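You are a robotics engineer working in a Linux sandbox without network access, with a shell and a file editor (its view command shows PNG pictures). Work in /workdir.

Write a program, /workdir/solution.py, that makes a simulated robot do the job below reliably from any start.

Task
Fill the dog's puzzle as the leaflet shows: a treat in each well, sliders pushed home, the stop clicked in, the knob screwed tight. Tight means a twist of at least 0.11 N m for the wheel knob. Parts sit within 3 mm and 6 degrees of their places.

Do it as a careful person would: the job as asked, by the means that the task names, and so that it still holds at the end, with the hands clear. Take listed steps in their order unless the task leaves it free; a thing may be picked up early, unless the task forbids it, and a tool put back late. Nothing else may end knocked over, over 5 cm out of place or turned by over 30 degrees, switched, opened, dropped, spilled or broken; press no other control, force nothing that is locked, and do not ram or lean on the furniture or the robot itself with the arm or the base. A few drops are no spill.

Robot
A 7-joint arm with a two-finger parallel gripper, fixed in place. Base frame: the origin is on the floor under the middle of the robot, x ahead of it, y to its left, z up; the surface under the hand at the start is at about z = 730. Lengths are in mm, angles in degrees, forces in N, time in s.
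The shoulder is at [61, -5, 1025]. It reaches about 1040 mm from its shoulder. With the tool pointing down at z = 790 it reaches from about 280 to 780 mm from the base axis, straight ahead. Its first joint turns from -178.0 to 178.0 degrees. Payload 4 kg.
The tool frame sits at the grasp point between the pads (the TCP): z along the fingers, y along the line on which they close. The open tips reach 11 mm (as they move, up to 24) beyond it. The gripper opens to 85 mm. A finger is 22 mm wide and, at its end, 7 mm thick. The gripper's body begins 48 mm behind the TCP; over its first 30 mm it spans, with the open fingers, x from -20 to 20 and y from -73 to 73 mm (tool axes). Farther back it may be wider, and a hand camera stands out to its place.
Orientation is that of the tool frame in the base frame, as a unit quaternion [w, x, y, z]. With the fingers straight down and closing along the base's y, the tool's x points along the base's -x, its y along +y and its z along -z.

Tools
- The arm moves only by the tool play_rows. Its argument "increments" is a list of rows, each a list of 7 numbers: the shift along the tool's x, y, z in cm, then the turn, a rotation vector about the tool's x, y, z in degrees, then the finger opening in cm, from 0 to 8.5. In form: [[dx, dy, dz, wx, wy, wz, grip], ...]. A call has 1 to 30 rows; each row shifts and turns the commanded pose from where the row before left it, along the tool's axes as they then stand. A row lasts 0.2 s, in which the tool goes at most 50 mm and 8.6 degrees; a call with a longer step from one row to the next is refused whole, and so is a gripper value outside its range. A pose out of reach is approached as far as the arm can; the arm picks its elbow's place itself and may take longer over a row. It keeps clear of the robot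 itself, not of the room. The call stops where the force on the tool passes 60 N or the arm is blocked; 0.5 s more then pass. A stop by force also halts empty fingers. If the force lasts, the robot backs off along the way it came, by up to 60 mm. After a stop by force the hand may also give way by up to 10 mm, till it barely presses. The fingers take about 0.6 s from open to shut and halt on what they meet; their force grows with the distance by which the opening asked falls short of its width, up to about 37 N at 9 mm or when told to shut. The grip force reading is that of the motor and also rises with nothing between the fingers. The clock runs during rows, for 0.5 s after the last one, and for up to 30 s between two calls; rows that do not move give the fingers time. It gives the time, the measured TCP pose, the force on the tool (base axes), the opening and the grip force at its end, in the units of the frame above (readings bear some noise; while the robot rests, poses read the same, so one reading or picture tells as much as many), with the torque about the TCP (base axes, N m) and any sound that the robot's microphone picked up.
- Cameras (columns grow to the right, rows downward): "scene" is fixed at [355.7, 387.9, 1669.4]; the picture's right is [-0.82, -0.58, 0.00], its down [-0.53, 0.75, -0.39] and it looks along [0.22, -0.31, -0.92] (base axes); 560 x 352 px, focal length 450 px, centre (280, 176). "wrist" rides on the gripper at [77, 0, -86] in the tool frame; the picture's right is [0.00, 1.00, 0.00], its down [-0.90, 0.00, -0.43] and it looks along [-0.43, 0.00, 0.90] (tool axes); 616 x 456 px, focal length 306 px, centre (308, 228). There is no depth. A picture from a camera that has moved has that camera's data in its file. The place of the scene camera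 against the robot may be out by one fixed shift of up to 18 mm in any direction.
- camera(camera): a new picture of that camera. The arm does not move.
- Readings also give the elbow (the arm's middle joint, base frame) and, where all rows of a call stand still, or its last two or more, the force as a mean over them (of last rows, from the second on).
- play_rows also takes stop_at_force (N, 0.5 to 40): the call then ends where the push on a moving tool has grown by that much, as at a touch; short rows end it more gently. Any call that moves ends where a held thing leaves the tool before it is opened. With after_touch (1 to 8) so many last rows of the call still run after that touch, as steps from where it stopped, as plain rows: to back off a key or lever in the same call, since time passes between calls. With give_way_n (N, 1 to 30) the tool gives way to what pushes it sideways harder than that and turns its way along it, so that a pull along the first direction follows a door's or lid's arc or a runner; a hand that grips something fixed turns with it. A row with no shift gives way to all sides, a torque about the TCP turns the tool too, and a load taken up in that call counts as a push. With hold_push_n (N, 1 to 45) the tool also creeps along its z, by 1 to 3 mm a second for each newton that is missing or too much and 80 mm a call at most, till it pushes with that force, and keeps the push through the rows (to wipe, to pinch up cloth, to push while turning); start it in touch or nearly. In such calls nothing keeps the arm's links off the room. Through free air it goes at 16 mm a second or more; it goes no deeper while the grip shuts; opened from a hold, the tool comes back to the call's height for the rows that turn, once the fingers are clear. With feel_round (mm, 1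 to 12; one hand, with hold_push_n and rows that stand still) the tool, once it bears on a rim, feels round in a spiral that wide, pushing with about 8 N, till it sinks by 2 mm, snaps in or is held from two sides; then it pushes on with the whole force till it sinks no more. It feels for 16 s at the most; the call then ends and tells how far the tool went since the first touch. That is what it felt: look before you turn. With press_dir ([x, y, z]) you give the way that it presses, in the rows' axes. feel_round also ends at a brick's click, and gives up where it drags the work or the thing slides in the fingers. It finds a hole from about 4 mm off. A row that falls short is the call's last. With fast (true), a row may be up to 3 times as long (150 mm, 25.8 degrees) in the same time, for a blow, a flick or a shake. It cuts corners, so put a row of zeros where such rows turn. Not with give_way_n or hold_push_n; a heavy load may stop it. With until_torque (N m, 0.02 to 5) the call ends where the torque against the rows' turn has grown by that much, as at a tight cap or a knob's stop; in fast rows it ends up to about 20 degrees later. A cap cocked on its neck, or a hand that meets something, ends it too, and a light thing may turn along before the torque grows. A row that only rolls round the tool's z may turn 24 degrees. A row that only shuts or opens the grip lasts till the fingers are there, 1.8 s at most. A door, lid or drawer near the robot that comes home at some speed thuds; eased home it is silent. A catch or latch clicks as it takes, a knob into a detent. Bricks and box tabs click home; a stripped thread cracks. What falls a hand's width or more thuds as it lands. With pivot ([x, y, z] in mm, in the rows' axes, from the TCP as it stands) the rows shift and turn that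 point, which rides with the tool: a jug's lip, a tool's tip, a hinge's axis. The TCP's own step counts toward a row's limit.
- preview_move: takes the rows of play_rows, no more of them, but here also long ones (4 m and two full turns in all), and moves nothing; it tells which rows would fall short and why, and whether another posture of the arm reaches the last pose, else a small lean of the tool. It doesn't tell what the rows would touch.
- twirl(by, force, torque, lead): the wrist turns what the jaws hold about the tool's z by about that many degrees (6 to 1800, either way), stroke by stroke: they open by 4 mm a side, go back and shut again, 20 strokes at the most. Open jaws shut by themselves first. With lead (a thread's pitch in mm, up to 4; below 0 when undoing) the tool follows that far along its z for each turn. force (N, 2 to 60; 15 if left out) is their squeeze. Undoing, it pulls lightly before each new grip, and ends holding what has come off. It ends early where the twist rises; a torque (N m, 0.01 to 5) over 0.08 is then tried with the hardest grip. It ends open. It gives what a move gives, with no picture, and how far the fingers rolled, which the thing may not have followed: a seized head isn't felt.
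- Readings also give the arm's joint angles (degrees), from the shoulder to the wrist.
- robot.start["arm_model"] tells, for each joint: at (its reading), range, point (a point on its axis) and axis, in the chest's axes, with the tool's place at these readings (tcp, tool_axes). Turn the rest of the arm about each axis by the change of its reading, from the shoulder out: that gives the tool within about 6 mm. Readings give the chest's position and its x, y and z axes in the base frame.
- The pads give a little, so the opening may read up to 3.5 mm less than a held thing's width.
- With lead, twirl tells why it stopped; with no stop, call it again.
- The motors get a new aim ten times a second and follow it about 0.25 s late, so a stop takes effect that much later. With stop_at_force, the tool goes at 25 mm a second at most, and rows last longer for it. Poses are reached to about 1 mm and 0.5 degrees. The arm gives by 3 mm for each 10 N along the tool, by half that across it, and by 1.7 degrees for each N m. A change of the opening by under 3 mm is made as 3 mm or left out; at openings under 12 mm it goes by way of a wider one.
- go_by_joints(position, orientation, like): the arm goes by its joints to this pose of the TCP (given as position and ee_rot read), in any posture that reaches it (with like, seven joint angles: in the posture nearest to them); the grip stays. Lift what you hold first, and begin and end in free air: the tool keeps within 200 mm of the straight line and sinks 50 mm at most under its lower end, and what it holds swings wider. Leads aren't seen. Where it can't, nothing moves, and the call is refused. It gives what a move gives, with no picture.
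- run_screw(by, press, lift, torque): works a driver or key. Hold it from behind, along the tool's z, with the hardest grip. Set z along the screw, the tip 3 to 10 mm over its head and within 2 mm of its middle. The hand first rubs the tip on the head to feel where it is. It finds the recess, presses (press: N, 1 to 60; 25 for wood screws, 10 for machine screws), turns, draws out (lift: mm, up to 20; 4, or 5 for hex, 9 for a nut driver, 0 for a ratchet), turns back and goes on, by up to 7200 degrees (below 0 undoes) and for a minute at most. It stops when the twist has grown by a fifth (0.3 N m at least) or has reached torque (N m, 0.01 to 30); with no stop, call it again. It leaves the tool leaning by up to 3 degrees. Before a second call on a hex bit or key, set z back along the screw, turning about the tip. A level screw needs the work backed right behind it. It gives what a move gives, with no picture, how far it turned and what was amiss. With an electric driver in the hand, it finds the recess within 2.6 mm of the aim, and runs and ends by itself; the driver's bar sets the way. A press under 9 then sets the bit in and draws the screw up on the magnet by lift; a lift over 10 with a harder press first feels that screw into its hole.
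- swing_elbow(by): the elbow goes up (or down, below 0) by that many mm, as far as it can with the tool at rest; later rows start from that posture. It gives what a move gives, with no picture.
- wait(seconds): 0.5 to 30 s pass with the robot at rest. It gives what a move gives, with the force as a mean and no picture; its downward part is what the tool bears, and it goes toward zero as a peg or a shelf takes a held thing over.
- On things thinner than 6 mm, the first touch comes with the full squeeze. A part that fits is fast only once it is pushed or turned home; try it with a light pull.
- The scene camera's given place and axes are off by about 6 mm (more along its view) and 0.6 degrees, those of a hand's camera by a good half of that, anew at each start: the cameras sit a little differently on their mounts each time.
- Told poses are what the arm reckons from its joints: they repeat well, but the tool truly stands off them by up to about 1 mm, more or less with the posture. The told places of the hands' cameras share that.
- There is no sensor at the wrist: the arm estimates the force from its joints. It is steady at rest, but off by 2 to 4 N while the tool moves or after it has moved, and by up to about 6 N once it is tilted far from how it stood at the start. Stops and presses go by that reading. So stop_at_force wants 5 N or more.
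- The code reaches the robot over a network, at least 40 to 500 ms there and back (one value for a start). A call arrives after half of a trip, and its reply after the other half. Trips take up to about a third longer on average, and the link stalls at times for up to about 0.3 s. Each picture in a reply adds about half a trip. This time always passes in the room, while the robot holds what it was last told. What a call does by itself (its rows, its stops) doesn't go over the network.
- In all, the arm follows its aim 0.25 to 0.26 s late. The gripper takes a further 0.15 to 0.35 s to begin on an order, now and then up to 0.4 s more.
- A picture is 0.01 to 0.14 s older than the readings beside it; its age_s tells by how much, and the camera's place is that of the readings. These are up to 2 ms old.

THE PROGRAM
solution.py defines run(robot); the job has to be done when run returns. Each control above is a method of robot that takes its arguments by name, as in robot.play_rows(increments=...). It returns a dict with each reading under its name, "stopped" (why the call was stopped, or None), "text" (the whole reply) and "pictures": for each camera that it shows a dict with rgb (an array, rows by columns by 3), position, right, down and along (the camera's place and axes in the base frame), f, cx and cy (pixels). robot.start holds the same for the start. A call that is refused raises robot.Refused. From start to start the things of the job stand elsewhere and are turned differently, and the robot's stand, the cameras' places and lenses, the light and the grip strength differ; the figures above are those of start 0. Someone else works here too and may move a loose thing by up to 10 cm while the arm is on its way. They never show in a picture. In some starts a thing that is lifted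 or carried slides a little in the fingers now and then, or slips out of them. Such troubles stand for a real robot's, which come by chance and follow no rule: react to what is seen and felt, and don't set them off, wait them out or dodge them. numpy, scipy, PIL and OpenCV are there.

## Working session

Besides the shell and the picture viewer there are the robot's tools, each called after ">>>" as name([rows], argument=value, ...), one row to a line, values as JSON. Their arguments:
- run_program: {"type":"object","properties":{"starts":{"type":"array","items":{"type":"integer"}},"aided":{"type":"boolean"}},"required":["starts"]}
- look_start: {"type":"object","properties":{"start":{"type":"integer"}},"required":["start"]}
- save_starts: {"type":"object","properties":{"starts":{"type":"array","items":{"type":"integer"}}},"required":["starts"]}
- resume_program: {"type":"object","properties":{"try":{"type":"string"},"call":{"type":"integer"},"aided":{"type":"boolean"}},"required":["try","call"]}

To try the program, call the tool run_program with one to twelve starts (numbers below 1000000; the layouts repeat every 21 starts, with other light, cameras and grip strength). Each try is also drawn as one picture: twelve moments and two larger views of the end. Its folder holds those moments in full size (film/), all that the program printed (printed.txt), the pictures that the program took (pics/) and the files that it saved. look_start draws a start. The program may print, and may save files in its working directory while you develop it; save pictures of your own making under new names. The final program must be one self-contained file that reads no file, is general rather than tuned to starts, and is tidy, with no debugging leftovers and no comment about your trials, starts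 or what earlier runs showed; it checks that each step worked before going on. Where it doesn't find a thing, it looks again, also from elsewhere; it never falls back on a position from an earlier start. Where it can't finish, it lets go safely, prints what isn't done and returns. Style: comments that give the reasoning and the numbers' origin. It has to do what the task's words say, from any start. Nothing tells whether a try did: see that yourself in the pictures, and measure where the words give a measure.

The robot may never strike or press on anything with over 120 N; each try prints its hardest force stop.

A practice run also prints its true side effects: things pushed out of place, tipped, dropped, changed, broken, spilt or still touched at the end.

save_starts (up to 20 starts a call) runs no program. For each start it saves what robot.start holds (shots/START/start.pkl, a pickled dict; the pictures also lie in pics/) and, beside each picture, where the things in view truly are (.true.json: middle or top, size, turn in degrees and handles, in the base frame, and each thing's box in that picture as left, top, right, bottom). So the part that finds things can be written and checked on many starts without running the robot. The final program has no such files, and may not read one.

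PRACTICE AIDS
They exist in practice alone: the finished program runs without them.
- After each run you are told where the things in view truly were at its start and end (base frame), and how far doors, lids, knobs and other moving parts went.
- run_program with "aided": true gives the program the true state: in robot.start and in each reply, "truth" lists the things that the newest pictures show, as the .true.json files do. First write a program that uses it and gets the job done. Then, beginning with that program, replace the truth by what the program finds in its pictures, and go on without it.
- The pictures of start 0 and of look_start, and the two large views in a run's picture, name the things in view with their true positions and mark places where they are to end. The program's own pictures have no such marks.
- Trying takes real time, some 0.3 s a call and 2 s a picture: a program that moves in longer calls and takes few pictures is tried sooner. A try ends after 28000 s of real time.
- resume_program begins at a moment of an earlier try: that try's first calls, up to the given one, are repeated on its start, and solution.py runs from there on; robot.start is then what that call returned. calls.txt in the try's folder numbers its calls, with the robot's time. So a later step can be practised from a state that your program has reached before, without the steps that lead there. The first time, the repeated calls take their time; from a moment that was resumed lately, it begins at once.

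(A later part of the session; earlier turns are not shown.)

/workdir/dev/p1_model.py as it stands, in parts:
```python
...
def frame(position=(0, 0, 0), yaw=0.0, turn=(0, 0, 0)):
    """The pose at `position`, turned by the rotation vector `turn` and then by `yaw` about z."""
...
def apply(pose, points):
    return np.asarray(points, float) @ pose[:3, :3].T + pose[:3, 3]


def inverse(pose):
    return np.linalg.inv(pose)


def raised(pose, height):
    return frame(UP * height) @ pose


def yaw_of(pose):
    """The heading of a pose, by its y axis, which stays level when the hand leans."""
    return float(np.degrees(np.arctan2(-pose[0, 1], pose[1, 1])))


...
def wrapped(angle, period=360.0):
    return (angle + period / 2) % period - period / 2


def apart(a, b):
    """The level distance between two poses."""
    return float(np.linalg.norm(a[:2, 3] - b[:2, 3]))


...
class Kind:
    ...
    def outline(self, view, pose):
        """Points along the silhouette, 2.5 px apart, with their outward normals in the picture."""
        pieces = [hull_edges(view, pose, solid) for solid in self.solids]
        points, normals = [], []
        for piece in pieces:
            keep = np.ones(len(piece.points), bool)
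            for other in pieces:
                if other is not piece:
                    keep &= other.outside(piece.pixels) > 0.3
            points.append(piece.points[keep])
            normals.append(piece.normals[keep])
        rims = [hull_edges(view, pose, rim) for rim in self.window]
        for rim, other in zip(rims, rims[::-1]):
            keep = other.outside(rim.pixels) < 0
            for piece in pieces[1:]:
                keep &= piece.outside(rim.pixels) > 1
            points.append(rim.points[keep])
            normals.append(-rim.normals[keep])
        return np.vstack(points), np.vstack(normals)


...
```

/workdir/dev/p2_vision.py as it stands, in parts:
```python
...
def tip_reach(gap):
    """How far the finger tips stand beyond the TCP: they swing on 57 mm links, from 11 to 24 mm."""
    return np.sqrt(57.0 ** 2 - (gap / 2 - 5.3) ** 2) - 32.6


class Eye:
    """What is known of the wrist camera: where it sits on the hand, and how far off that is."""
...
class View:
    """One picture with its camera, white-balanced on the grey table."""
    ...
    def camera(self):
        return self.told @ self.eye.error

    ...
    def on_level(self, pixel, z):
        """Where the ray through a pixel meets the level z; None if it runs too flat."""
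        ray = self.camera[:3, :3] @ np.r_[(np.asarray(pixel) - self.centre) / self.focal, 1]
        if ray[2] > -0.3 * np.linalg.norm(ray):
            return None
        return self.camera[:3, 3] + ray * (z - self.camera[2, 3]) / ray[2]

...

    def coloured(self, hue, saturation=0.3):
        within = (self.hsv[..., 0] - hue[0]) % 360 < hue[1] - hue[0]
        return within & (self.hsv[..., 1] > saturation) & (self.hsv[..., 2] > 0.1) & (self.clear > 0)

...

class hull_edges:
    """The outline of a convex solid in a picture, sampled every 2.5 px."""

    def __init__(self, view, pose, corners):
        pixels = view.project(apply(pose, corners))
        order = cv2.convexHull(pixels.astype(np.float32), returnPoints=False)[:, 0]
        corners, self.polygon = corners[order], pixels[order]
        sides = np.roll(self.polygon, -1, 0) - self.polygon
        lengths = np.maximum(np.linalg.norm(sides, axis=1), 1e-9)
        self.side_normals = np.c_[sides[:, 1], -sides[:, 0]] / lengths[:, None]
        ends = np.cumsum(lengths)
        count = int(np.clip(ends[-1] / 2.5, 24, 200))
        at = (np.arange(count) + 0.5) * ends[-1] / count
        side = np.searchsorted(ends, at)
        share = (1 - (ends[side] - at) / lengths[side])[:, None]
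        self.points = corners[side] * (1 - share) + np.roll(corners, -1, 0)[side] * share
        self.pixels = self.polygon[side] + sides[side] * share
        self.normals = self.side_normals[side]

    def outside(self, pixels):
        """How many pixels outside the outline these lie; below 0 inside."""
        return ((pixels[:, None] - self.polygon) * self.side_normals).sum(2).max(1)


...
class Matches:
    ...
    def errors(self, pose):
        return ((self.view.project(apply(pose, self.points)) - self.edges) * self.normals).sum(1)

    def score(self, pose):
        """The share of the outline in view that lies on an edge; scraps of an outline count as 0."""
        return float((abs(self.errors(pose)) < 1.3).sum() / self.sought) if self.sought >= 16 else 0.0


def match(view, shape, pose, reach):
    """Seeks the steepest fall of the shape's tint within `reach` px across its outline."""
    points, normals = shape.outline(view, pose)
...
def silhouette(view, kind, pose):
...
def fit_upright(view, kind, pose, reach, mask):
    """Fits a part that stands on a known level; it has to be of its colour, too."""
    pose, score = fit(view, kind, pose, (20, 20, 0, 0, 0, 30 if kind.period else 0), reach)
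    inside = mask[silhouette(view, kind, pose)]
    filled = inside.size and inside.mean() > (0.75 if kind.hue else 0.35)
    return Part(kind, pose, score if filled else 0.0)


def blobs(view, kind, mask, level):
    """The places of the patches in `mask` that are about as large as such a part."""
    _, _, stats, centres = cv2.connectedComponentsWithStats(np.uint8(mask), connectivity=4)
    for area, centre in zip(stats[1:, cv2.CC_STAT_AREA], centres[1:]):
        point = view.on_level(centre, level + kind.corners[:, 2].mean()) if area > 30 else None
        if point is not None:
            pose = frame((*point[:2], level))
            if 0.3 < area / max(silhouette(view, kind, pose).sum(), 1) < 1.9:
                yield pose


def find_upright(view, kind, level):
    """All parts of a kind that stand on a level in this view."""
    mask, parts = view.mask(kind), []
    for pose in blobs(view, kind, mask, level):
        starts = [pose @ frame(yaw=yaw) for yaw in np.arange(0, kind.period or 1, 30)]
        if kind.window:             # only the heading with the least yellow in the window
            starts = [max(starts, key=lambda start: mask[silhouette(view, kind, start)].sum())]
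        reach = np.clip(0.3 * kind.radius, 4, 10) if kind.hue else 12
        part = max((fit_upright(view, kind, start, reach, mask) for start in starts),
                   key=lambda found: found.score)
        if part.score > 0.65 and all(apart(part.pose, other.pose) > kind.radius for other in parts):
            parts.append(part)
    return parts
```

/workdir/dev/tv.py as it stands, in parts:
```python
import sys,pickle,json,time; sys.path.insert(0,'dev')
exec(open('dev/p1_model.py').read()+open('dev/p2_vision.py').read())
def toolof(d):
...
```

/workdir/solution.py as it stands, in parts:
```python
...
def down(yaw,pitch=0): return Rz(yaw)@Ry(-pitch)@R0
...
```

View /workdir/v/a.png

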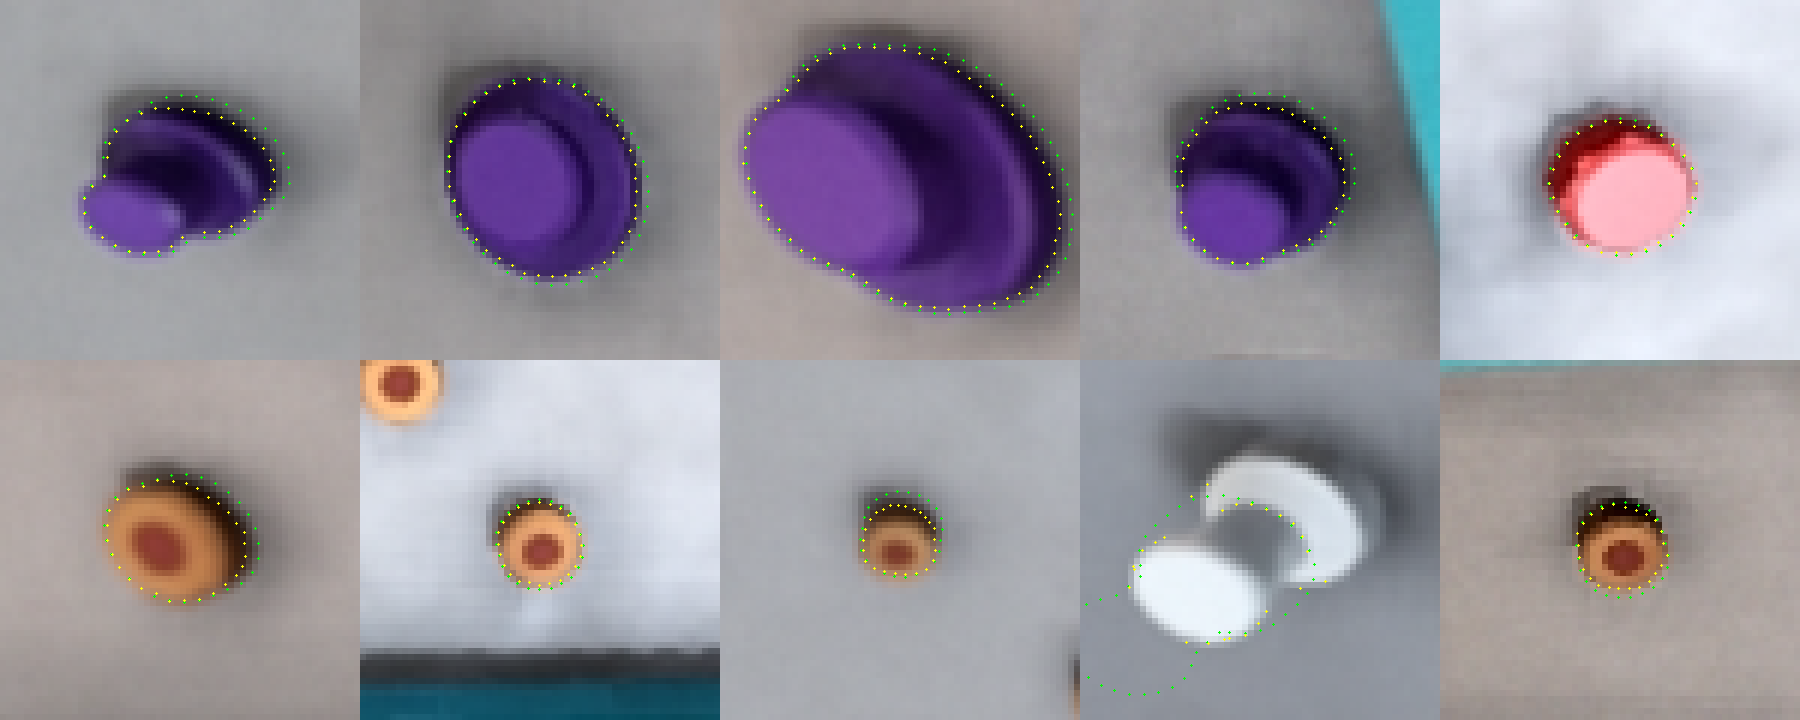

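```bash
cd /workdir; python3 - <<'EOF'
import re
s=open('dev/p2_vision.py').read()
s=s.replace('''        """The share of the outline in view that lies on an edge; scraps of an outline count as 0."""
        return float((abs(self.errors(pose)) < 1.3).sum() / self.sought) if self.sought >= 16 else 0.0''','''        """The share of the outline in view that lies on an edge; scraps of an outline count as 0.

        Blur lets the light table eat into dark sides, so edges may lie a little farther inside.
        """
        close = abs(self.errors(pose) - 0.35) < 1.4
        return float(close.sum() / self.sought) if self.sought >= 16 else 0.0''')
s=s.replace("def coloured(self, hue, saturation=0.3):","def coloured(self, hue, saturation=0.23):")
s=s.replace("(self.hsv[..., 2] > 0.1) & (self.clear > 0)","(self.hsv[..., 2] > 0.08) & (self.clear > 0)")
s=s.replace("(0.75 if kind.hue else 0.35)","(0.6 if kind.hue else 0.3)")
s=s.replace('''        point = view.on_level(centre, level + kind.corners[:, 2].mean()) if area > 30 else None
        if point is not None:
            pose = frame((*point[:2], level))
            if 0.3 < area / max(silhouette(view, kind, pose).sum(), 1) < 1.9:
                yield pose
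''','''        # Of the white peg, only the head may stand out from the table.
        for height in [kind.corners[:, 2].mean()] + [kind.height] * (kind.hue is None):
            point = view.on_level(centre, level + height) if area > 30 else None
            if point is not None:
                pose = frame((*point[:2], level))
                if 0.25 < area / max(silhouette(view, kind, pose).sum(), 1) < 1.9:
                    yield pose
''')
s=s.replace('''        reach = np.clip(0.3 * kind.radius, 4, 10) if kind.hue else 12
        part = max((fit_upright(view, kind, start, reach, mask) for start in starts),
                   key=lambda found: found.score)
        if part.score > 0.65 and all(apart(part.pose, other.pose) > kind.radius for other in parts):
            parts.append(part)
    return parts
''','''        reach = np.clip(0.3 * kind.radius, 4, 10)
        parts += [fit_upright(view, kind, start, reach, mask) for start in starts]
    return distinct([part for part in parts if part.score > 0.65])


def distinct(parts):
    """The best fit at each place, best first."""
    kept = []
    for part in sorted(parts, key=lambda found: -found.score):
        if all(apart(part.pose, other.pose) > part.kind.radius for other in kept):
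            kept.append(part)
    return kept
''')
s=s.replace('''        pixels = np.atleast_3d(pixels).astype(np.float32) if pixels.ndim == 3 \\
            else pixels[None].astype(np.float32)
''','''        pixels = np.float32(pixels if pixels.ndim == 3 else pixels[None])
''')
s=s.replace("class hull_edges","class Contour")
open('dev/p2_vision.py','w').write(s)
s=open('dev/p1_model.py').read().replace('hull_edges','Contour'); open('dev/p1_model.py','w').write(s)
EOF
python3 dev/tv.py | tail -20 | grep -o "^[0-9]* B\|MISS[^]]*]" | tr '\n' ' '
cat > dev/p3_arm.py <<'EOF'

# ---------------------------------------------------------------------------------- the arm

UPPER_ARM, FOREARM, HAND = 420.8, 314.5, 309.5      # from robot.start["arm_model"]
REACH = 720.0           # shoulder to wrist: 15 mm short of a stretched arm
ROLL_LIMIT = 168.0      # the last joint ends at 175
DOWN = frame(turn=(0, 180, 0))


def hand_pose(position, yaw, lean=0.0):
    """Fingers down. The camera looks toward `yaw`; a lean tips the hand that way, camera up."""
    return frame(position, yaw, (0, lean, 0)) @ DOWN


def lean_of(pose):
    return float(np.degrees(np.arcsin(-pose[2, 0])))


class Arm:
    """Moves the hand along straight lines and keeps track of the pose it was last told."""

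    def __init__(self, robot):
        self.robot = robot
        self.eye = Eye()
        points = np.array(robot.start["arm_model"]["point"])
        self.shoulder = np.array(robot.start["chest position"]) + (*points[0, :2], points[1, 2])
        self.note(robot.start)
        self.aim = self.pose
        self.gap = min(self.width, 85.0)

    def note(self, reply):
        self.reply = reply
        self.pose = frame(reply["position"])
        self.pose[:3, :3] = Rotation.from_quat(np.roll(reply["ee_rot"], -1)).as_matrix()
        self.width = reply["grip_width"]
        self.force = np.array(reply["contact_force"])
        extra = [l for l in reply["text"].split("\n") if l.split(":")[0] not in ("time", "position", "ee_rot", "contact_force", "torque", "grip_width", "finger_force", "joint angles", "elbow", "chest position", "chest axes", "joints allow a turn about the tool's z of")]  # DBG
        self.calls = getattr(self, "calls", -1) + 1  # DBG
        print(f"    #{self.calls} t{reply['time']} {reply['position']} y{yaw_of(self.pose):.1f} l{lean_of(self.pose):.1f} F{reply['contact_force']} Tz{reply['torque'][2]} w{self.width} {reply['finger_force']} J3 {reply['joint angles'][2]} J7 {reply['joint angles'][6]}", reply["stopped"] or "", *extra)  # DBG

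    def look(self):
        picture = self.robot.camera(camera="wrist")["pictures"]["wrist"]
        self.calls += 1  # DBG
        print(f"    #{self.calls} picture")  # DBG
        return View(picture, self.eye, self.pose, self.width)

    def wrist(self, pose):
        return apply(pose, (0, 0, -HAND)) - self.shoulder

    def bearing(self, position):
        return float(np.degrees(np.arctan2(position[1] - self.shoulder[1],
                                           position[0] - self.shoulder[0])))

    def roll(self, pose):
        """The last joint's angle with the elbow up: 0 with the camera on the hand's far side."""
        return wrapped(yaw_of(pose) - self.bearing(pose[:3, 3]) - 180)

    def reaches(self, pose, spare=0.0):
        return (250 < np.linalg.norm(self.wrist(pose)) < REACH - spare
                and abs(self.roll(pose)) < ROLL_LIMIT)

    def eased(self, pose):
        """The same pose, with the hand tipped toward the robot as far as it takes to reach it."""
        across = apply(frame(yaw=self.bearing(pose[:3, 3])), (0, -1, 0))
        for angle in np.arange(0, 50, 0.5):
            tipped = frame(turn=across * angle) @ pose
            tipped[:3, 3] = pose[:3, 3]
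            if np.linalg.norm(self.wrist(tipped)) <= REACH:
                break
        return tipped

    def way(self, start, goal):
        """Poses along a straight line, rolling the way round that the last joint allows."""
        rolls = self.roll(start), self.roll(goal)
        count = int(max(np.linalg.norm(goal[:3, 3] - start[:3, 3]) / 38,
                        abs(rolls[1] - rolls[0]) / 7, abs(lean_of(goal) - lean_of(start)) / 7)) + 1
        poses = []
        for share in np.arange(1, count + 1) / count:
            position = start[:3, 3] * (1 - share) + goal[:3, 3] * share
            yaw = rolls[0] * (1 - share) + rolls[1] * share + self.bearing(position) + 180
            poses.append(hand_pose(position, yaw, lean_of(start) * (1 - share) + lean_of(goal) * share))
        return poses

    def move(self, *poses, gap=None, step=40.0, rest=0, **options):
        """Goes through the poses. Gives why it was stopped, or None.

        Rows add to the pose last told, not to the one measured, which joint friction keeps about
        half a millimetre off; so the told pose is carried along here.
        """
        self.gap = self.gap if gap is None else float(np.clip(gap, 0, 85))
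        rows, last = [], self.aim
        for pose in poses:
            shift = pose[:3, 3] - last[:3, 3]
            turn = Rotation.from_matrix(last[:3, :3].T @ pose[:3, :3]).as_rotvec(degrees=True)
            count = int(max(np.linalg.norm(shift) / step, np.linalg.norm(turn) / 8.4)) + 1
            for index in range(count):
                axes = (last @ frame(turn=turn * index / count))[:3, :3]
                rows.append([*(shift @ axes / count / 10), *(turn / count), self.gap / 10])
            last = pose
        rows += [[0.0] * 6 + [self.gap / 10]] * rest
        for first in range(0, len(rows), 30):
            self.note(self.robot.play_rows(increments=np.array(rows[first:first + 30]).tolist(),
                                           **options))
            if self.reply["stopped"]:
                break
        lag = inverse(last) @ self.pose
        on_course = (np.linalg.norm(lag[:3, 3]) < 3.5 and np.trace(lag[:3, :3]) > 2.999
                     and not self.reply["stopped"] and "hold_push_n" not in options)
        self.aim = last if on_course else self.pose
        return self.reply["stopped"]

    def grip(self, gap):
        self.move(gap=gap, rest=1)

    def jump(self, goal):
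        """Goes by the joints to a fingers-down pose, in the posture with the elbow straight up."""
        wrist = self.wrist(goal)
        span = np.linalg.norm(wrist)
        at_shoulder = np.arccos((UPPER_ARM ** 2 + span ** 2 - FOREARM ** 2) / (2 * UPPER_ARM * span))
        elbow = np.arccos((span ** 2 - UPPER_ARM ** 2 - FOREARM ** 2) / (2 * UPPER_ARM * FOREARM))
        lift, elbow = np.degrees([np.arccos(wrist[2] / span) - at_shoulder, elbow])
        like = [self.bearing(goal[:3, 3]), lift, 0, elbow, 0, 180 - lift - elbow, self.roll(goal)]
        self.note(self.robot.go_by_joints(
            position=goal[:3, 3].tolist(), like=[float(angle) for angle in like],
            orientation=np.roll(Rotation.from_matrix(goal[:3, :3]).as_quat(), 1).tolist()))
        self.aim = self.pose if self.reply["stopped"] else goal

EOF
cat > dev/e1.py <<'EOF'
def run(robot):
    a=Arm(robot)
    a.jump(hand_pose((450,-100,1000),90))
    a.move(*a.way(a.aim,hand_pose((600,-60,900),180)))
    for x in (760,775,785,795):
        print(x,np.linalg.norm(a.wrist(hand_pose((x,-60,790),180))),robot.preview_move(increments=[[(x-600)/10,0,11,0,0,0,8.5]])['text'])
    a.move(*a.way(a.aim,hand_pose((450,-130,900),90)))
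    for g in (85,34,21,0):
        a.move(hand_pose((450,-130,775),90),gap=g,rest=3)
        print('touch',g,tip_reach(g))
        a.move(hand_pose((450,-130,735),90),stop_at_force=8,step=2)
        a.move(rest=2)
        a.move(raised(a.aim,10)); print('aim',a.aim[:3,3])
        a.move(rest=2)
    a.move(hand_pose((450,-130,756),90))
    print('hold push'); a.move(rest=10,hold_push_n=10); a.move(rest=2)
    print('hold push'); a.move(rest=10,hold_push_n=30); a.move(rest=2)
    a.move(raised(a.aim,20)); print('aim',a.aim[:3,3])
    a.move(hand_pose((450,-130,900),90))
EOF
cat dev/p1_model.py dev/p2_vision.py dev/p3_arm.py dev/e1.py > solution.py
```

```text
0 B 1 B 2 B MISS[24, 283, 58, 309] 3 B 4 B 5 B 6 B 7 B 8 B 9 B 10 B 11 B 12 B 13 B 14 B 15 B 16 B 17 B 18 B 19 B MISS[208, 367, 222, 379] 
```

>>> run_program(starts=[7])

```text
start 7: the program ran to its end; ended at 69 s after 34 calls; force stops 0; side effects: none; picture: runs/006_start7/film.png
truly, at the start (base frame, mm): dog puzzle board middle [527.0, 202.0, 760.0], turned -99.0 degrees; round dog treat middle [424.0, 385.0, 736.0], turned -102.0 degrees; round dog treat middle [476.0, 387.0, 736.0], turned 29.0 degrees; round dog treat middle [404.0, 523.0, 736.0], turned 157.0 degrees; round dog treat middle [685.0, 348.0, 736.0], turned 116.0 degrees; round dog treat middle [380.0, 300.0, 736.0], turned 115.0 degrees; window wheel middle [597.0, 449.0, 741.0], turned -27.0 degrees; slider middle [708.0, 87.0, 744.0], turned -167.0 degrees; slider middle [696.0, 3.0, 744.0], turned -99.0 degrees; cover peg middle [503.0, 18.0, 753.0], turned 150.0 degrees; wheel knob middle [376.0, 213.0, 739.0], turned 124.0 degrees; track stop middle [379.0, 43.0, 744.0], turned 128.0 degrees; puzzle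 leaflet middle [862.0, 204.0, 863.0], turned -91.0 degrees
truly, at the end (base frame, mm): dog puzzle board middle [527.0, 202.0, 760.0], turned -99.0 degrees; round dog treat middle [424.0, 385.0, 736.0], turned -102.0 degrees; round dog treat middle [476.0, 387.0, 736.0], turned 29.0 degrees; round dog treat middle [404.0, 523.0, 736.0], turned 157.0 degrees; round dog treat middle [685.0, 348.0, 736.0], turned 116.0 degrees; round dog treat middle [380.0, 300.0, 736.0], turned 115.0 degrees; window wheel middle [597.0, 449.0, 741.0], turned -27.0 degrees; slider middle [708.0, 87.0, 744.0], turned -167.0 degrees; slider middle [696.0, 3.0, 744.0], turned -99.0 degrees; cover peg middle [503.0, 18.0, 753.0], turned 150.0 degrees; wheel knob middle [376.0, 213.0, 739.0], turned 124.0 degrees; track stop middle [379.0, 43.0, 744.0], turned 128.0 degrees
 as was asked; the commanded pose now lies on the row's line, as far along as the tool got stopped in row 14: the force on the tool changed by as much as was asked; the commanded pose now lies on the row's line, as far along as the tool got
    #16 t46.4 [449.9, -129.9, 754.1] y90.2 l-0.2 F[-0.4, -0.5, -0.6] Tz-0.01 w21.1 0.0 J3 4.7 J7 -65.3  mean force: [-0.37, -0.51, -0.6]
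    #17 t47.4 [449.6, -129.8, 764.2] y90.2 l-0.2 F[-1.3, -1.5, -2.8] Tz-0.09 w21.1 0.0 J3 5.0 J7 -65.4 
aim [ 449.9 -129.9  764.1]
    #18 t48.7 [449.6, -129.7, 763.8] y90.2 l-0.2 F[-1.3, -1.4, -2.7] Tz-0.09 w21.1 0.2 J3 5.0 J7 -65.4  mean force: [-1.32, -1.38, -2.75]
    #19 t50.3 [449.4, -129.5, 774.5] y90.2 l-0.2 F[-0.2, -1.1, -2.3] Tz-0.13 w0.0 19.4 J3 5.3 J7 -65.5  mean force: [-0.31, -0.98, -2.04]
touch 0 24.153061591424297
    #20 t53.8 [449.5, -129.5, 753.8] y90.2 l-0.1 F[0.6, -0.4, 0.1] Tz0.03 w0.0 19.9 J3 4.9 J7 -65.0 stopped in row 13: the force on the tool changed by as much as was asked; the commanded pose now lies on the row's line, as far along as the tool got stopped in row 13: the force on the tool changed by as much as was asked; the commanded pose now lies on the row's line, as far along as the tool got
    #21 t55.0 [449.5, -129.6, 753.8] y90.2 l-0.2 F[0.4, -0.3, -0.1] Tz0.03 w0.0 19.3 J3 4.9 J7 -65.0  mean force: [0.48, -0.33, -0.09]
    #22 t56.0 [449.2, -129.6, 764.1] y90.2 l-0.2 F[0.3, 0.0, -3.4] Tz-0.04 w0.0 19.1 J3 5.2 J7 -65.1 
aim [ 449.5 -129.5  763.8]
    #23 t57.2 [449.1, -129.7, 763.7] y90.2 l-0.2 F[0.4, -0.1, -3.3] Tz-0.03 w0.0 19.4 J3 5.2 J7 -65.1  mean force: [0.37, -0.02, -3.3]
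    #24 t58.3 [450.3, -129.8, 756.1] y89.7 l0.1 F[-0.3, -0.2, -0.6] Tz0.13 w0.0 19.9 J3 4.7 J7 -64.8 
hold push
    #25 t61.1 [450.4, -130.2, 753.9] y89.7 l0.1 F[-2.6, 0.3, 10.9] Tz0.11 w0.0 20.0 J3 4.6 J7 -64.6  mean force: [-2.29, 0.25, 9.53]
    #26 t62.4 [450.4, -130.2, 753.9] y89.7 l0.1 F[-2.7, 0.3, 10.9] Tz0.12 w0.0 19.6 J3 4.6 J7 -64.6  mean force: [-2.67, 0.33, 10.97]
hold push
    #27 t65.2 [450.4, -130.2, 753.9] y89.7 l0.2 F[-6.9, 1.3, 28.8] Tz0.11 w0.0 19.6 J3 4.5 J7 -64.4  mean force: [-6.77, 1.36, 28.33]
    #28 t66.4 [450.4, -130.2, 753.9] y89.7 l0.2 F[-6.8, 1.4, 28.8] Tz0.11 w0.0 19.4 J3 4.5 J7 -64.4  mean force: [-6.85, 1.38, 28.76]
    #29 t67.5 [450.1, -130.1, 760.5] y89.7 l0.1 F[-0.4, 0.1, -2.3] Tz-0.09 w0.0 19.5 J3 5.0 J7 -64.5 
aim [ 450.1 -130.1  760.5]
    #30 t69.2 [449.5, -130.3, 900.7] y90.2 l-0.2 F[-0.9, 0.2, -2.2] Tz-0.08 w0.0 19.9 J3 8.8 J7 -66.9
```

```bash
cd /workdir; cat runs/006_start7/printed.txt | cut -c1-330
```

```text
    #0 t0.0 [541.9, 43.9, 995.1] y-0.0 l-0.0 F[0.0, 0.0, 0.0] Tz0.0 w85.1 0.0 J3 -53.6 J7 150.9 
    #1 t12.2 [449.9, -99.8, 999.8] y90.0 l-0.1 F[0.5, -0.1, -1.9] Tz0.03 w85.1 0.1 J3 3.5 J7 -74.4 
    #2 t15.5 [600.5, -59.6, 900.6] y-179.9 l0.2 F[-0.8, -0.1, -0.9] Tz0.06 w85.1 0.0 J3 -17.3 J7 -2.6 
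760 706.6173717083384 every row is in reach
775 721.4818847344679 every row is in reach
785 731.3946335597493 every row is in reach
795 741.3097260929469 would fall short: row 1 (row 1: joint 4 at its end (1 is at the shoulder); short by 5.0 mm and 0.0 degrees; no clear posture reaches the last pose from here; it does with the tool turned by [0.0, -15.0, 0.0] degrees about the base axes)
    #3 t20.0 [449.4, -130.1, 900.3] y89.9 l0.1 F[1.6, 0.9, -1.2] Tz0.0 w85.1 0.0 J3 4.8 J7 -68.8 
    #4 t22.3 [449.6, -130.1, 775.3] y90.2 l0.2 F[-0.1, 0.4, -0.7] Tz-0.05 w85.1 0.2 J3 4.0 J7 -66.5  mean force: [-0.04, 0.15, -0.84]
touch 85 10.587498191027457
    #5 t27.4 [450.4, -130.2, 740.7] y90.2 l0.2 F[-0.4, 0.6, 1.0] Tz-0.09 w85.1 0.3 J3 3.5 J7 -65.7 stopped in row 21: the force on the tool changed by as much as was asked; the commanded pose now lies on the row's line, as far along as the tool got stopped in row 21: the force on the tool changed by as much as was asked; the com
    #6 t28.7 [450.4, -130.2, 740.7] y90.2 l-0.0 F[-0.6, 0.7, 0.7] Tz-0.1 w85.1 0.0 J3 3.6 J7 -65.7  mean force: [-0.63, 0.65, 0.79]
    #7 t29.8 [450.3, -129.9, 751.2] y90.2 l-0.0 F[-0.5, 0.0, -1.4] Tz-0.05 w85.1 0.1 J3 3.8 J7 -65.8 
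aim [ 450.4 -130.2  750.7]
    #8 t31.0 [450.3, -130.0, 750.8] y90.2 l-0.0 F[-0.6, 0.0, -1.5] Tz-0.05 w85.1 0.1 J3 3.8 J7 -65.8  mean force: [-0.58, -0.02, -1.44]
    #9 t32.6 [449.3, -129.6, 775.4] y89.7 l-0.2 F[0.2, 0.2, -0.8] Tz-0.15 w34.3 0.0 J3 4.9 J7 -66.5  mean force: [0.53, 0.3, -0.82]
touch 34 23.18628863797985
    #10 t36.4 [450.2, -129.9, 753.3] y89.7 l-0.1 F[-1.0, -0.5, 1.7] Tz0.05 w34.3 0.0 J3 4.5 J7 -66.0 stopped in row 15: the force on the tool changed by as much as was asked; the commanded pose now lies on the row's line, as far along as the tool got stopped in row 15: the force on the tool changed by as much as was asked; the c
    #11 t37.6 [450.3, -130.0, 753.3] y89.7 l-0.2 F[-0.9, -0.6, 1.2] Tz0.06 w34.3 0.1 J3 4.5 J7 -66.0  mean force: [-0.87, -0.62, 1.23]
    #12 t38.6 [449.4, -129.7, 762.6] y89.7 l-0.2 F[-0.1, 0.1, -1.8] Tz-0.02 w34.3 0.1 J3 4.8 J7 -66.1 
aim [ 450.2 -129.9  763.3]
    #13 t39.9 [449.5, -129.7, 762.4] y89.7 l-0.2 F[0.0, 0.0, -1.6] Tz-0.01 w34.3 0.1 J3 4.8 J7 -66.1  mean force: [0.01, 0.03, -1.66]
    #14 t41.5 [449.5, -129.5, 775.0] y90.2 l-0.2 F[0.3, -0.3, -2.3] Tz-0.1 w21.1 0.0 J3 5.0 J7 -65.8  mean force: [0.31, -0.26, -2.14]
touch 21 24.162311439898218
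    #15 t45.2 [449.9, -129.9, 754.1] y90.2 l-0.1 F[-0.4, -0.5, -0.2] Tz-0.02 w21.1 0.1 J3 4.7 J7 -65.3 stopped in row 14: the force on the tool changed by as much as was asked; the commanded pose now lies on the row's line, as far along as the tool got stopped in row 14: the force on the tool changed by as much as was asked; the
    #16 t46.4 [449.9, -129.9, 754.1] y90.2 l-0.2 F[-0.4, -0.5, -0.6] Tz-0.01 w21.1 0.0 J3 4.7 J7 -65.3  mean force: [-0.37, -0.51, -0.6]
    #17 t47.4 [449.6, -129.8, 764.2] y90.2 l-0.2 F[-1.3, -1.5, -2.8] Tz-0.09 w21.1 0.0 J3 5.0 J7 -65.4 
aim [ 449.9 -129.9  764.1]
    #18 t48.7 [449.6, -129.7, 763.8] y90.2 l-0.2 F[-1.3, -1.4, -2.7] Tz-0.09 w21.1 0.2 J3 5.0 J7 -65.4  mean force: [-1.32, -1.38, -2.75]
    #19 t50.3 [449.4, -129.5, 774.5] y90.2 l-0.2 F[-0.2, -1.1, -2.3] Tz-0.13 w0.0 19.4 J3 5.3 J7 -65.5  mean force: [-0.31, -0.98, -2.04]
touch 0 24.153061591424297
    #20 t53.8 [449.5, -129.5, 753.8] y90.2 l-0.1 F[0.6, -0.4, 0.1] Tz0.03 w0.0 19.9 J3 4.9 J7 -65.0 stopped in row 13: the force on the tool changed by as much as was asked; the commanded pose now lies on the row's line, as far along as the tool got stopped in row 13: the force on the tool changed by as much as was asked; the co
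    #21 t55.0 [449.5, -129.6, 753.8] y90.2 l-0.2 F[0.4, -0.3, -0.1] Tz0.03 w0.0 19.3 J3 4.9 J7 -65.0  mean force: [0.48, -0.33, -0.09]
    #22 t56.0 [449.2, -129.6, 764.1] y90.2 l-0.2 F[0.3, 0.0, -3.4] Tz-0.04 w0.0 19.1 J3 5.2 J7 -65.1 
aim [ 449.5 -129.5  763.8]
    #23 t57.2 [449.1, -129.7, 763.7] y90.2 l-0.2 F[0.4, -0.1, -3.3] Tz-0.03 w0.0 19.4 J3 5.2 J7 -65.1  mean force: [0.37, -0.02, -3.3]
    #24 t58.3 [450.3, -129.8, 756.1] y89.7 l0.1 F[-0.3, -0.2, -0.6] Tz0.13 w0.0 19.9 J3 4.7 J7 -64.8 
hold push
    #25 t61.1 [450.4, -130.2, 753.9] y89.7 l0.1 F[-2.6, 0.3, 10.9] Tz0.11 w0.0 20.0 J3 4.6 J7 -64.6  mean force: [-2.29, 0.25, 9.53]
    #26 t62.4 [450.4, -130.2, 753.9] y89.7 l0.1 F[-2.7, 0.3, 10.9] Tz0.12 w0.0 19.6 J3 4.6 J7 -64.6  mean force: [-2.67, 0.33, 10.97]
hold push
    #27 t65.2 [450.4, -130.2, 753.9] y89.7 l0.2 F[-6.9, 1.3, 28.8] Tz0.11 w0.0 19.6 J3 4.5 J7 -64.4  mean force: [-6.77, 1.36, 28.33]
    #28 t66.4 [450.4, -130.2, 753.9] y89.7 l0.2 F[-6.8, 1.4, 28.8] Tz0.11 w0.0 19.4 J3 4.5 J7 -64.4  mean force: [-6.85, 1.38, 28.76]
    #29 t67.5 [450.1, -130.1, 760.5] y89.7 l0.1 F[-0.4, 0.1, -2.3] Tz-0.09 w0.0 19.5 J3 5.0 J7 -64.5 
aim [ 450.1 -130.1  760.5]
    #30 t69.2 [449.5, -130.3, 900.7] y90.2 l-0.2 F[-0.9, 0.2, -2.2] Tz-0.08 w0.0 19.9 J3 8.8 J7 -66.9 
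```

```bash
cd /workdir && ls -la . dev runs && cat dev/p1_model.py
```

```text
.:
total 64
drwxr-xr-x  8 agent agent  4096 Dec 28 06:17 .
drwxr-xr-x 22 root  root   4096 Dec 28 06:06 ..
drwxr-xr-x  2 agent agent  4096 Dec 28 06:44 dev
drwxr-xr-x  2 agent agent  4096 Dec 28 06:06 pics
drwxr-xr-x  7 agent agent  4096 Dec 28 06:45 runs
drwxr-xr-x 22 agent agent  4096 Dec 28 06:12 shots
-rw-r--r--  1 agent agent 31008 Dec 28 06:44 solution.py
drwxr-xr-x  3 agent agent  4096 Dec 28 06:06 start0
drwxr-xr-x  2 agent agent  4096 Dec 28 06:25 v

dev:
total 76
drwxr-xr-x 2 agent agent  4096 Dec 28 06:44 .
drwxr-xr-x 8 agent agent  4096 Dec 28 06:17 ..
-rw-r--r-- 1 agent agent  3610 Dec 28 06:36 ba.py
-rw-r--r-- 1 agent agent  1799 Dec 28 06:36 ba3.pkl
-rw-r--r-- 1 agent agent   930 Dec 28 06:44 e1.py
-rw-r--r-- 1 agent agent  3474 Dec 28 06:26 explib.py
-rw-r--r-- 1 agent agent  8566 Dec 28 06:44 p1_model.py
-rw-r--r-- 1 agent agent 15047 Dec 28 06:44 p2_vision.py
-rw-r--r-- 1 agent agent  6465 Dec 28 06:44 p3_arm.py
-rw-r--r-- 1 agent agent  1914 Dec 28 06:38 parts.py
-rw-r--r-- 1 agent agent  1114 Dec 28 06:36 sheet.py
-rw-r--r-- 1 agent agent  2181 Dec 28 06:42 tv.py
-rw-r--r-- 1 agent agent  1264 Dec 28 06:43 tv2.py

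runs:
total 28
drwxr-xr-x 7 agent agent 4096 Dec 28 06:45 .
drwxr-xr-x 8 agent agent 4096 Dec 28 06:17 ..
drwxr-xr-x 3 agent agent 4096 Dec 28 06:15 002_start20
drwxr-xr-x 4 agent agent 4096 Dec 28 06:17 003_start3
drwxr-xr-x 4 agent agent 4096 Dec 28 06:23 004_start3
drwxr-xr-x 4 agent agent 4096 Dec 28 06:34 005_start3
drwxr-xr-x 4 agent agent 4096 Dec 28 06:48 006_start7
"""Fills the dog puzzle in the leaflet's order: treats, sliders, stop, cover peg, wheel, knob.

Everything is found with the wrist camera, by fitting the outlines of simple models to the edges
in its pictures. Lengths are in mm, angles in degrees, forces in N; poses are 4 x 4 matrices.
"""
from dataclasses import dataclass

import cv2
import numpy as np
from scipy.spatial.transform import Rotation

# ---------------------------------------------------------------------------------- geometry

UP = np.array([0.0, 0.0, 1.0])


def frame(position=(0, 0, 0), yaw=0.0, turn=(0, 0, 0)):
    """The pose at `position`, turned by the rotation vector `turn` and then by `yaw` about z."""
    pose = np.eye(4)
    pose[:3, :3] = (Rotation.from_rotvec(UP * yaw, degrees=True)
                    * Rotation.from_rotvec(np.array(turn, float), degrees=True)).as_matrix()
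    pose[:3, 3] = position
    return pose


def apply(pose, points):
    return np.asarray(points, float) @ pose[:3, :3].T + pose[:3, 3]


def inverse(pose):
    return np.linalg.inv(pose)


def raised(pose, height):
    return frame(UP * height) @ pose


def yaw_of(pose):
    """The heading of a pose, by its y axis, which stays level when the hand leans."""
    return float(np.degrees(np.arctan2(-pose[0, 1], pose[1, 1])))


def tilt_of(pose):
    return float(np.degrees(np.arccos(np.clip(pose[2, 2], -1, 1))))


def wrapped(angle, period=360.0):
    return (angle + period / 2) % period - period / 2


def apart(a, b):
    """The level distance between two poses."""
    return float(np.linalg.norm(a[:2, 3] - b[:2, 3]))


def ring(radius, z=0.0, x=0.0, y=0.0, count=40):
    angle = np.arange(count) * 2 * np.pi / count
    return np.c_[x + radius * np.cos(angle), y + radius * np.sin(angle), np.full(count, float(z))]


def lathe(*profile):
    """The corners of a convex solid of revolution, from (radius, height) pairs."""
    return np.vstack([ring(radius, z) for radius, z in profile])


def block(*profile):
    """The corners of a convex block, from (half width, half length, height) triples."""
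    return np.array([(sx * a, sy * b, z) for a, b, z in profile for sx in (-1, 1) for sy in (-1, 1)],
                    float)


# ---------------------------------------------------------------------------------- the puzzle
# All sizes were measured on the toy in calibrated close views. A part's frame lies in the middle
# of its foot. The board's lies in the middle of its top face, x toward the paw print's end and
# y along the track, the way the sliders are pushed.

TABLE_Z = 730.0                     # given by the task; the board's fit refines it
BOARD_HALF = np.array([127.0, 82.0])
BOARD_HEIGHT = 30.0
WELLS = [(34.0, 51.5), (34.0, 15.0), (98.0, 30.0), (-66.0, 35.0), (-66.0, -35.0)]
WELL_RADIUS, WELL_DEPTH = 14.5, 24.0
PEG_SEAT, PEG_SEAT_RADIUS = (98.0, 30.0, -10.0), 20.7
TRACK_X, TRACK_HALF, TRACK_ENDS, TRACK_HEIGHT = 34.0, 25.5, (-68.0, 75.0), 10.0
BAY = (TRACK_X, -42.5, 0.0)         # the track's open end, 41 mm square, free of the lips
SLIDER_HOMES = (52.0, 16.0)         # 36 mm long sliders against the end wall at y = 70
POST, POST_HEIGHT = (-66.0, 0.0, 0.0), 31.0
PAW = [(98.2, -49.4, 9.5, 8.3), (93.3, -31.7, 3.8, 5.0), (103.1, -31.7, 3.8, 5.0),
       (84.2, -39.7, 3.8, 5.0), (112.2, -39.7, 3.8, 5.0)]    # ellipses: middle and half axes


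@dataclass(eq=False)
class Kind:
    """A kind of part: its shape, its colour and where the fingers take it."""
    name: str
    count: int
    solids: list            # convex pieces, each as its corners
    hue: tuple              # range in degrees, or None for white
    tint: str               # the colour feature in which it stands out from table and board
    width: float            # between the pads
    tips: float             # height of the finger tips over the part's foot
    period: float = 0.0     # the turn after which it looks the same; 0 for round parts
    window: tuple = ()      # the lower and upper rim of a hole through it

    def __post_init__(self):
        self.corners = np.vstack(self.solids)
        self.height = self.corners[:, 2].max()
        self.radius = np.linalg.norm(self.corners[:, :2], axis=1).max()

    def outline(self, view, pose):
        """Points along the silhouette, 2.5 px apart, with their outward normals in the picture."""
        pieces = [Contour(view, pose, solid) for solid in self.solids]
        points, normals = [], []
        for piece in pieces:
            keep = np.ones(len(piece.points), bool)
            for other in pieces:
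                if other is not piece:
                    keep &= other.outside(piece.pixels) > 0.3
            points.append(piece.points[keep])
            normals.append(piece.normals[keep])
        rims = [Contour(view, pose, rim) for rim in self.window]
        for rim, other in zip(rims, rims[::-1]):
            keep = other.outside(rim.pixels) < 0
            for piece in pieces[1:]:
                keep &= piece.outside(rim.pixels) > 1
            points.append(rim.points[keep])
            normals.append(-rim.normals[keep])
        return np.vstack(points), np.vstack(normals)


TREAT = Kind("treat", 5, [lathe((9.3, 0), (10.5, 1.3), (10.5, 10.5), (9, 12))],
             (-15, 40), "warm", width=21, tips=4)
SLIDER = Kind("slider", 2, [block((20, 18, 0), (20, 18, 5)), block((16, 18, 5), (16, 18, 11)),
                            block((6, 13.5, 11), (6, 13.5, 26), (4, 11.5, 28))],
              (5, 42), "warm", width=12, tips=13.5, period=180)
STOP = Kind("stop", 1, [lathe((18.5, 0), (20, 1.5), (20, 10.5), (18.5, 12)),
                        lathe((12.5, 12), (12.5, 26.5), (11, 28))],
            (240, 295), "purple", width=25, tips=14)
PEG = Kind("cover peg", 1, [lathe((19, 0), (20, 1), (20, 11), (12, 19)), lathe((12, 19), (12, 38)),
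                            lathe((12.5, 38), (15, 41.5), (15, 43), (13, 46))],
           None, "light", width=30, tips=26)
WHEEL = Kind("wheel", 1, [lathe((54, 0), (54, 4)), lathe((17, 4), (17, 22))],
             (38, 68), "warm", width=34, tips=9, period=360,
             window=(ring(14.5, 0, x=35), ring(14.5, 4, x=35)))
KNOB = Kind("knob", 1, [lathe((16.4, 0), (16.4, 15), (14.5, 18))],
            (-20, 12), "warm", width=32, tips=4)
KINDS = (TREAT, SLIDER, STOP, PEG, WHEEL, KNOB)


@dataclass(eq=False)
class Part:
    kind: Kind
    pose: np.ndarray
    score: float = 0.0      # the share of its outline that the picture bears out


class BoardShape:
    """The edges of the board's top face: its border, the wells' rims and the paw print."""
    tint = "teal"

    def __init__(self):
        points, normals = [], []
        for axis in (0, 1):
            along = np.arange(4 - BOARD_HALF[1 - axis], BOARD_HALF[1 - axis] - 3, 5.0)
            for side in (-1, 1):
                edge = np.zeros((len(along), 3))
                edge[:, axis], edge[:, 1 - axis] = side * BOARD_HALF[axis], along
                points.append(edge)
                normals.append(np.tile(np.eye(3)[axis] * side, (len(along), 1)))
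        radii = [PEG_SEAT_RADIUS if well == PEG_SEAT[:2] else WELL_RADIUS for well in WELLS]
        self.holes = [(*well, r, r) for well, r in zip(WELLS, radii)] + PAW
        for x, y, a, b in self.holes:
            circle = ring(1, count=int(a + b))
            points.append(circle * (a, b, 0) + (x, y, 0))
            normals.append(-circle * (b, a, 0) / max(a, b))
        self.points, self.normals = np.vstack(points), np.vstack(normals)

    def outline(self, view, pose):
        pixels = view.project(apply(pose, self.points))
        along = view.project(apply(pose, self.points + 0.1 * np.cross(self.normals, UP))) - pixels
        normals = np.c_[along[:, 1], -along[:, 0]] / np.linalg.norm(along, axis=1)[:, None]
        outward = view.project(apply(pose, self.points + 0.1 * self.normals)) - pixels
        return self.points, normals * np.sign((outward * normals).sum(1))[:, None]

    def template(self, yaw, cell):
        """A plan of the board: 1 on its top, below 0 in the wells, on the paw and round it."""
        steps = np.arange(-165, 165.1, cell)
        plan = np.stack([*np.meshgrid(steps, steps), np.zeros((len(steps),) * 2)], -1)
        local = apply(frame(yaw=-yaw), plan)[..., :2]
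        beyond = (abs(local) - BOARD_HALF).max(-1)
        values = np.where(beyond < 0, 1.0, np.where(beyond < 20, -1.0, 0.0))
        for x, y, a, b in self.holes:
            values[np.linalg.norm((local - (x, y)) / (a, b), axis=-1) < 1] = -2
        return values.astype(np.float32)


BOARD = BoardShape()
```

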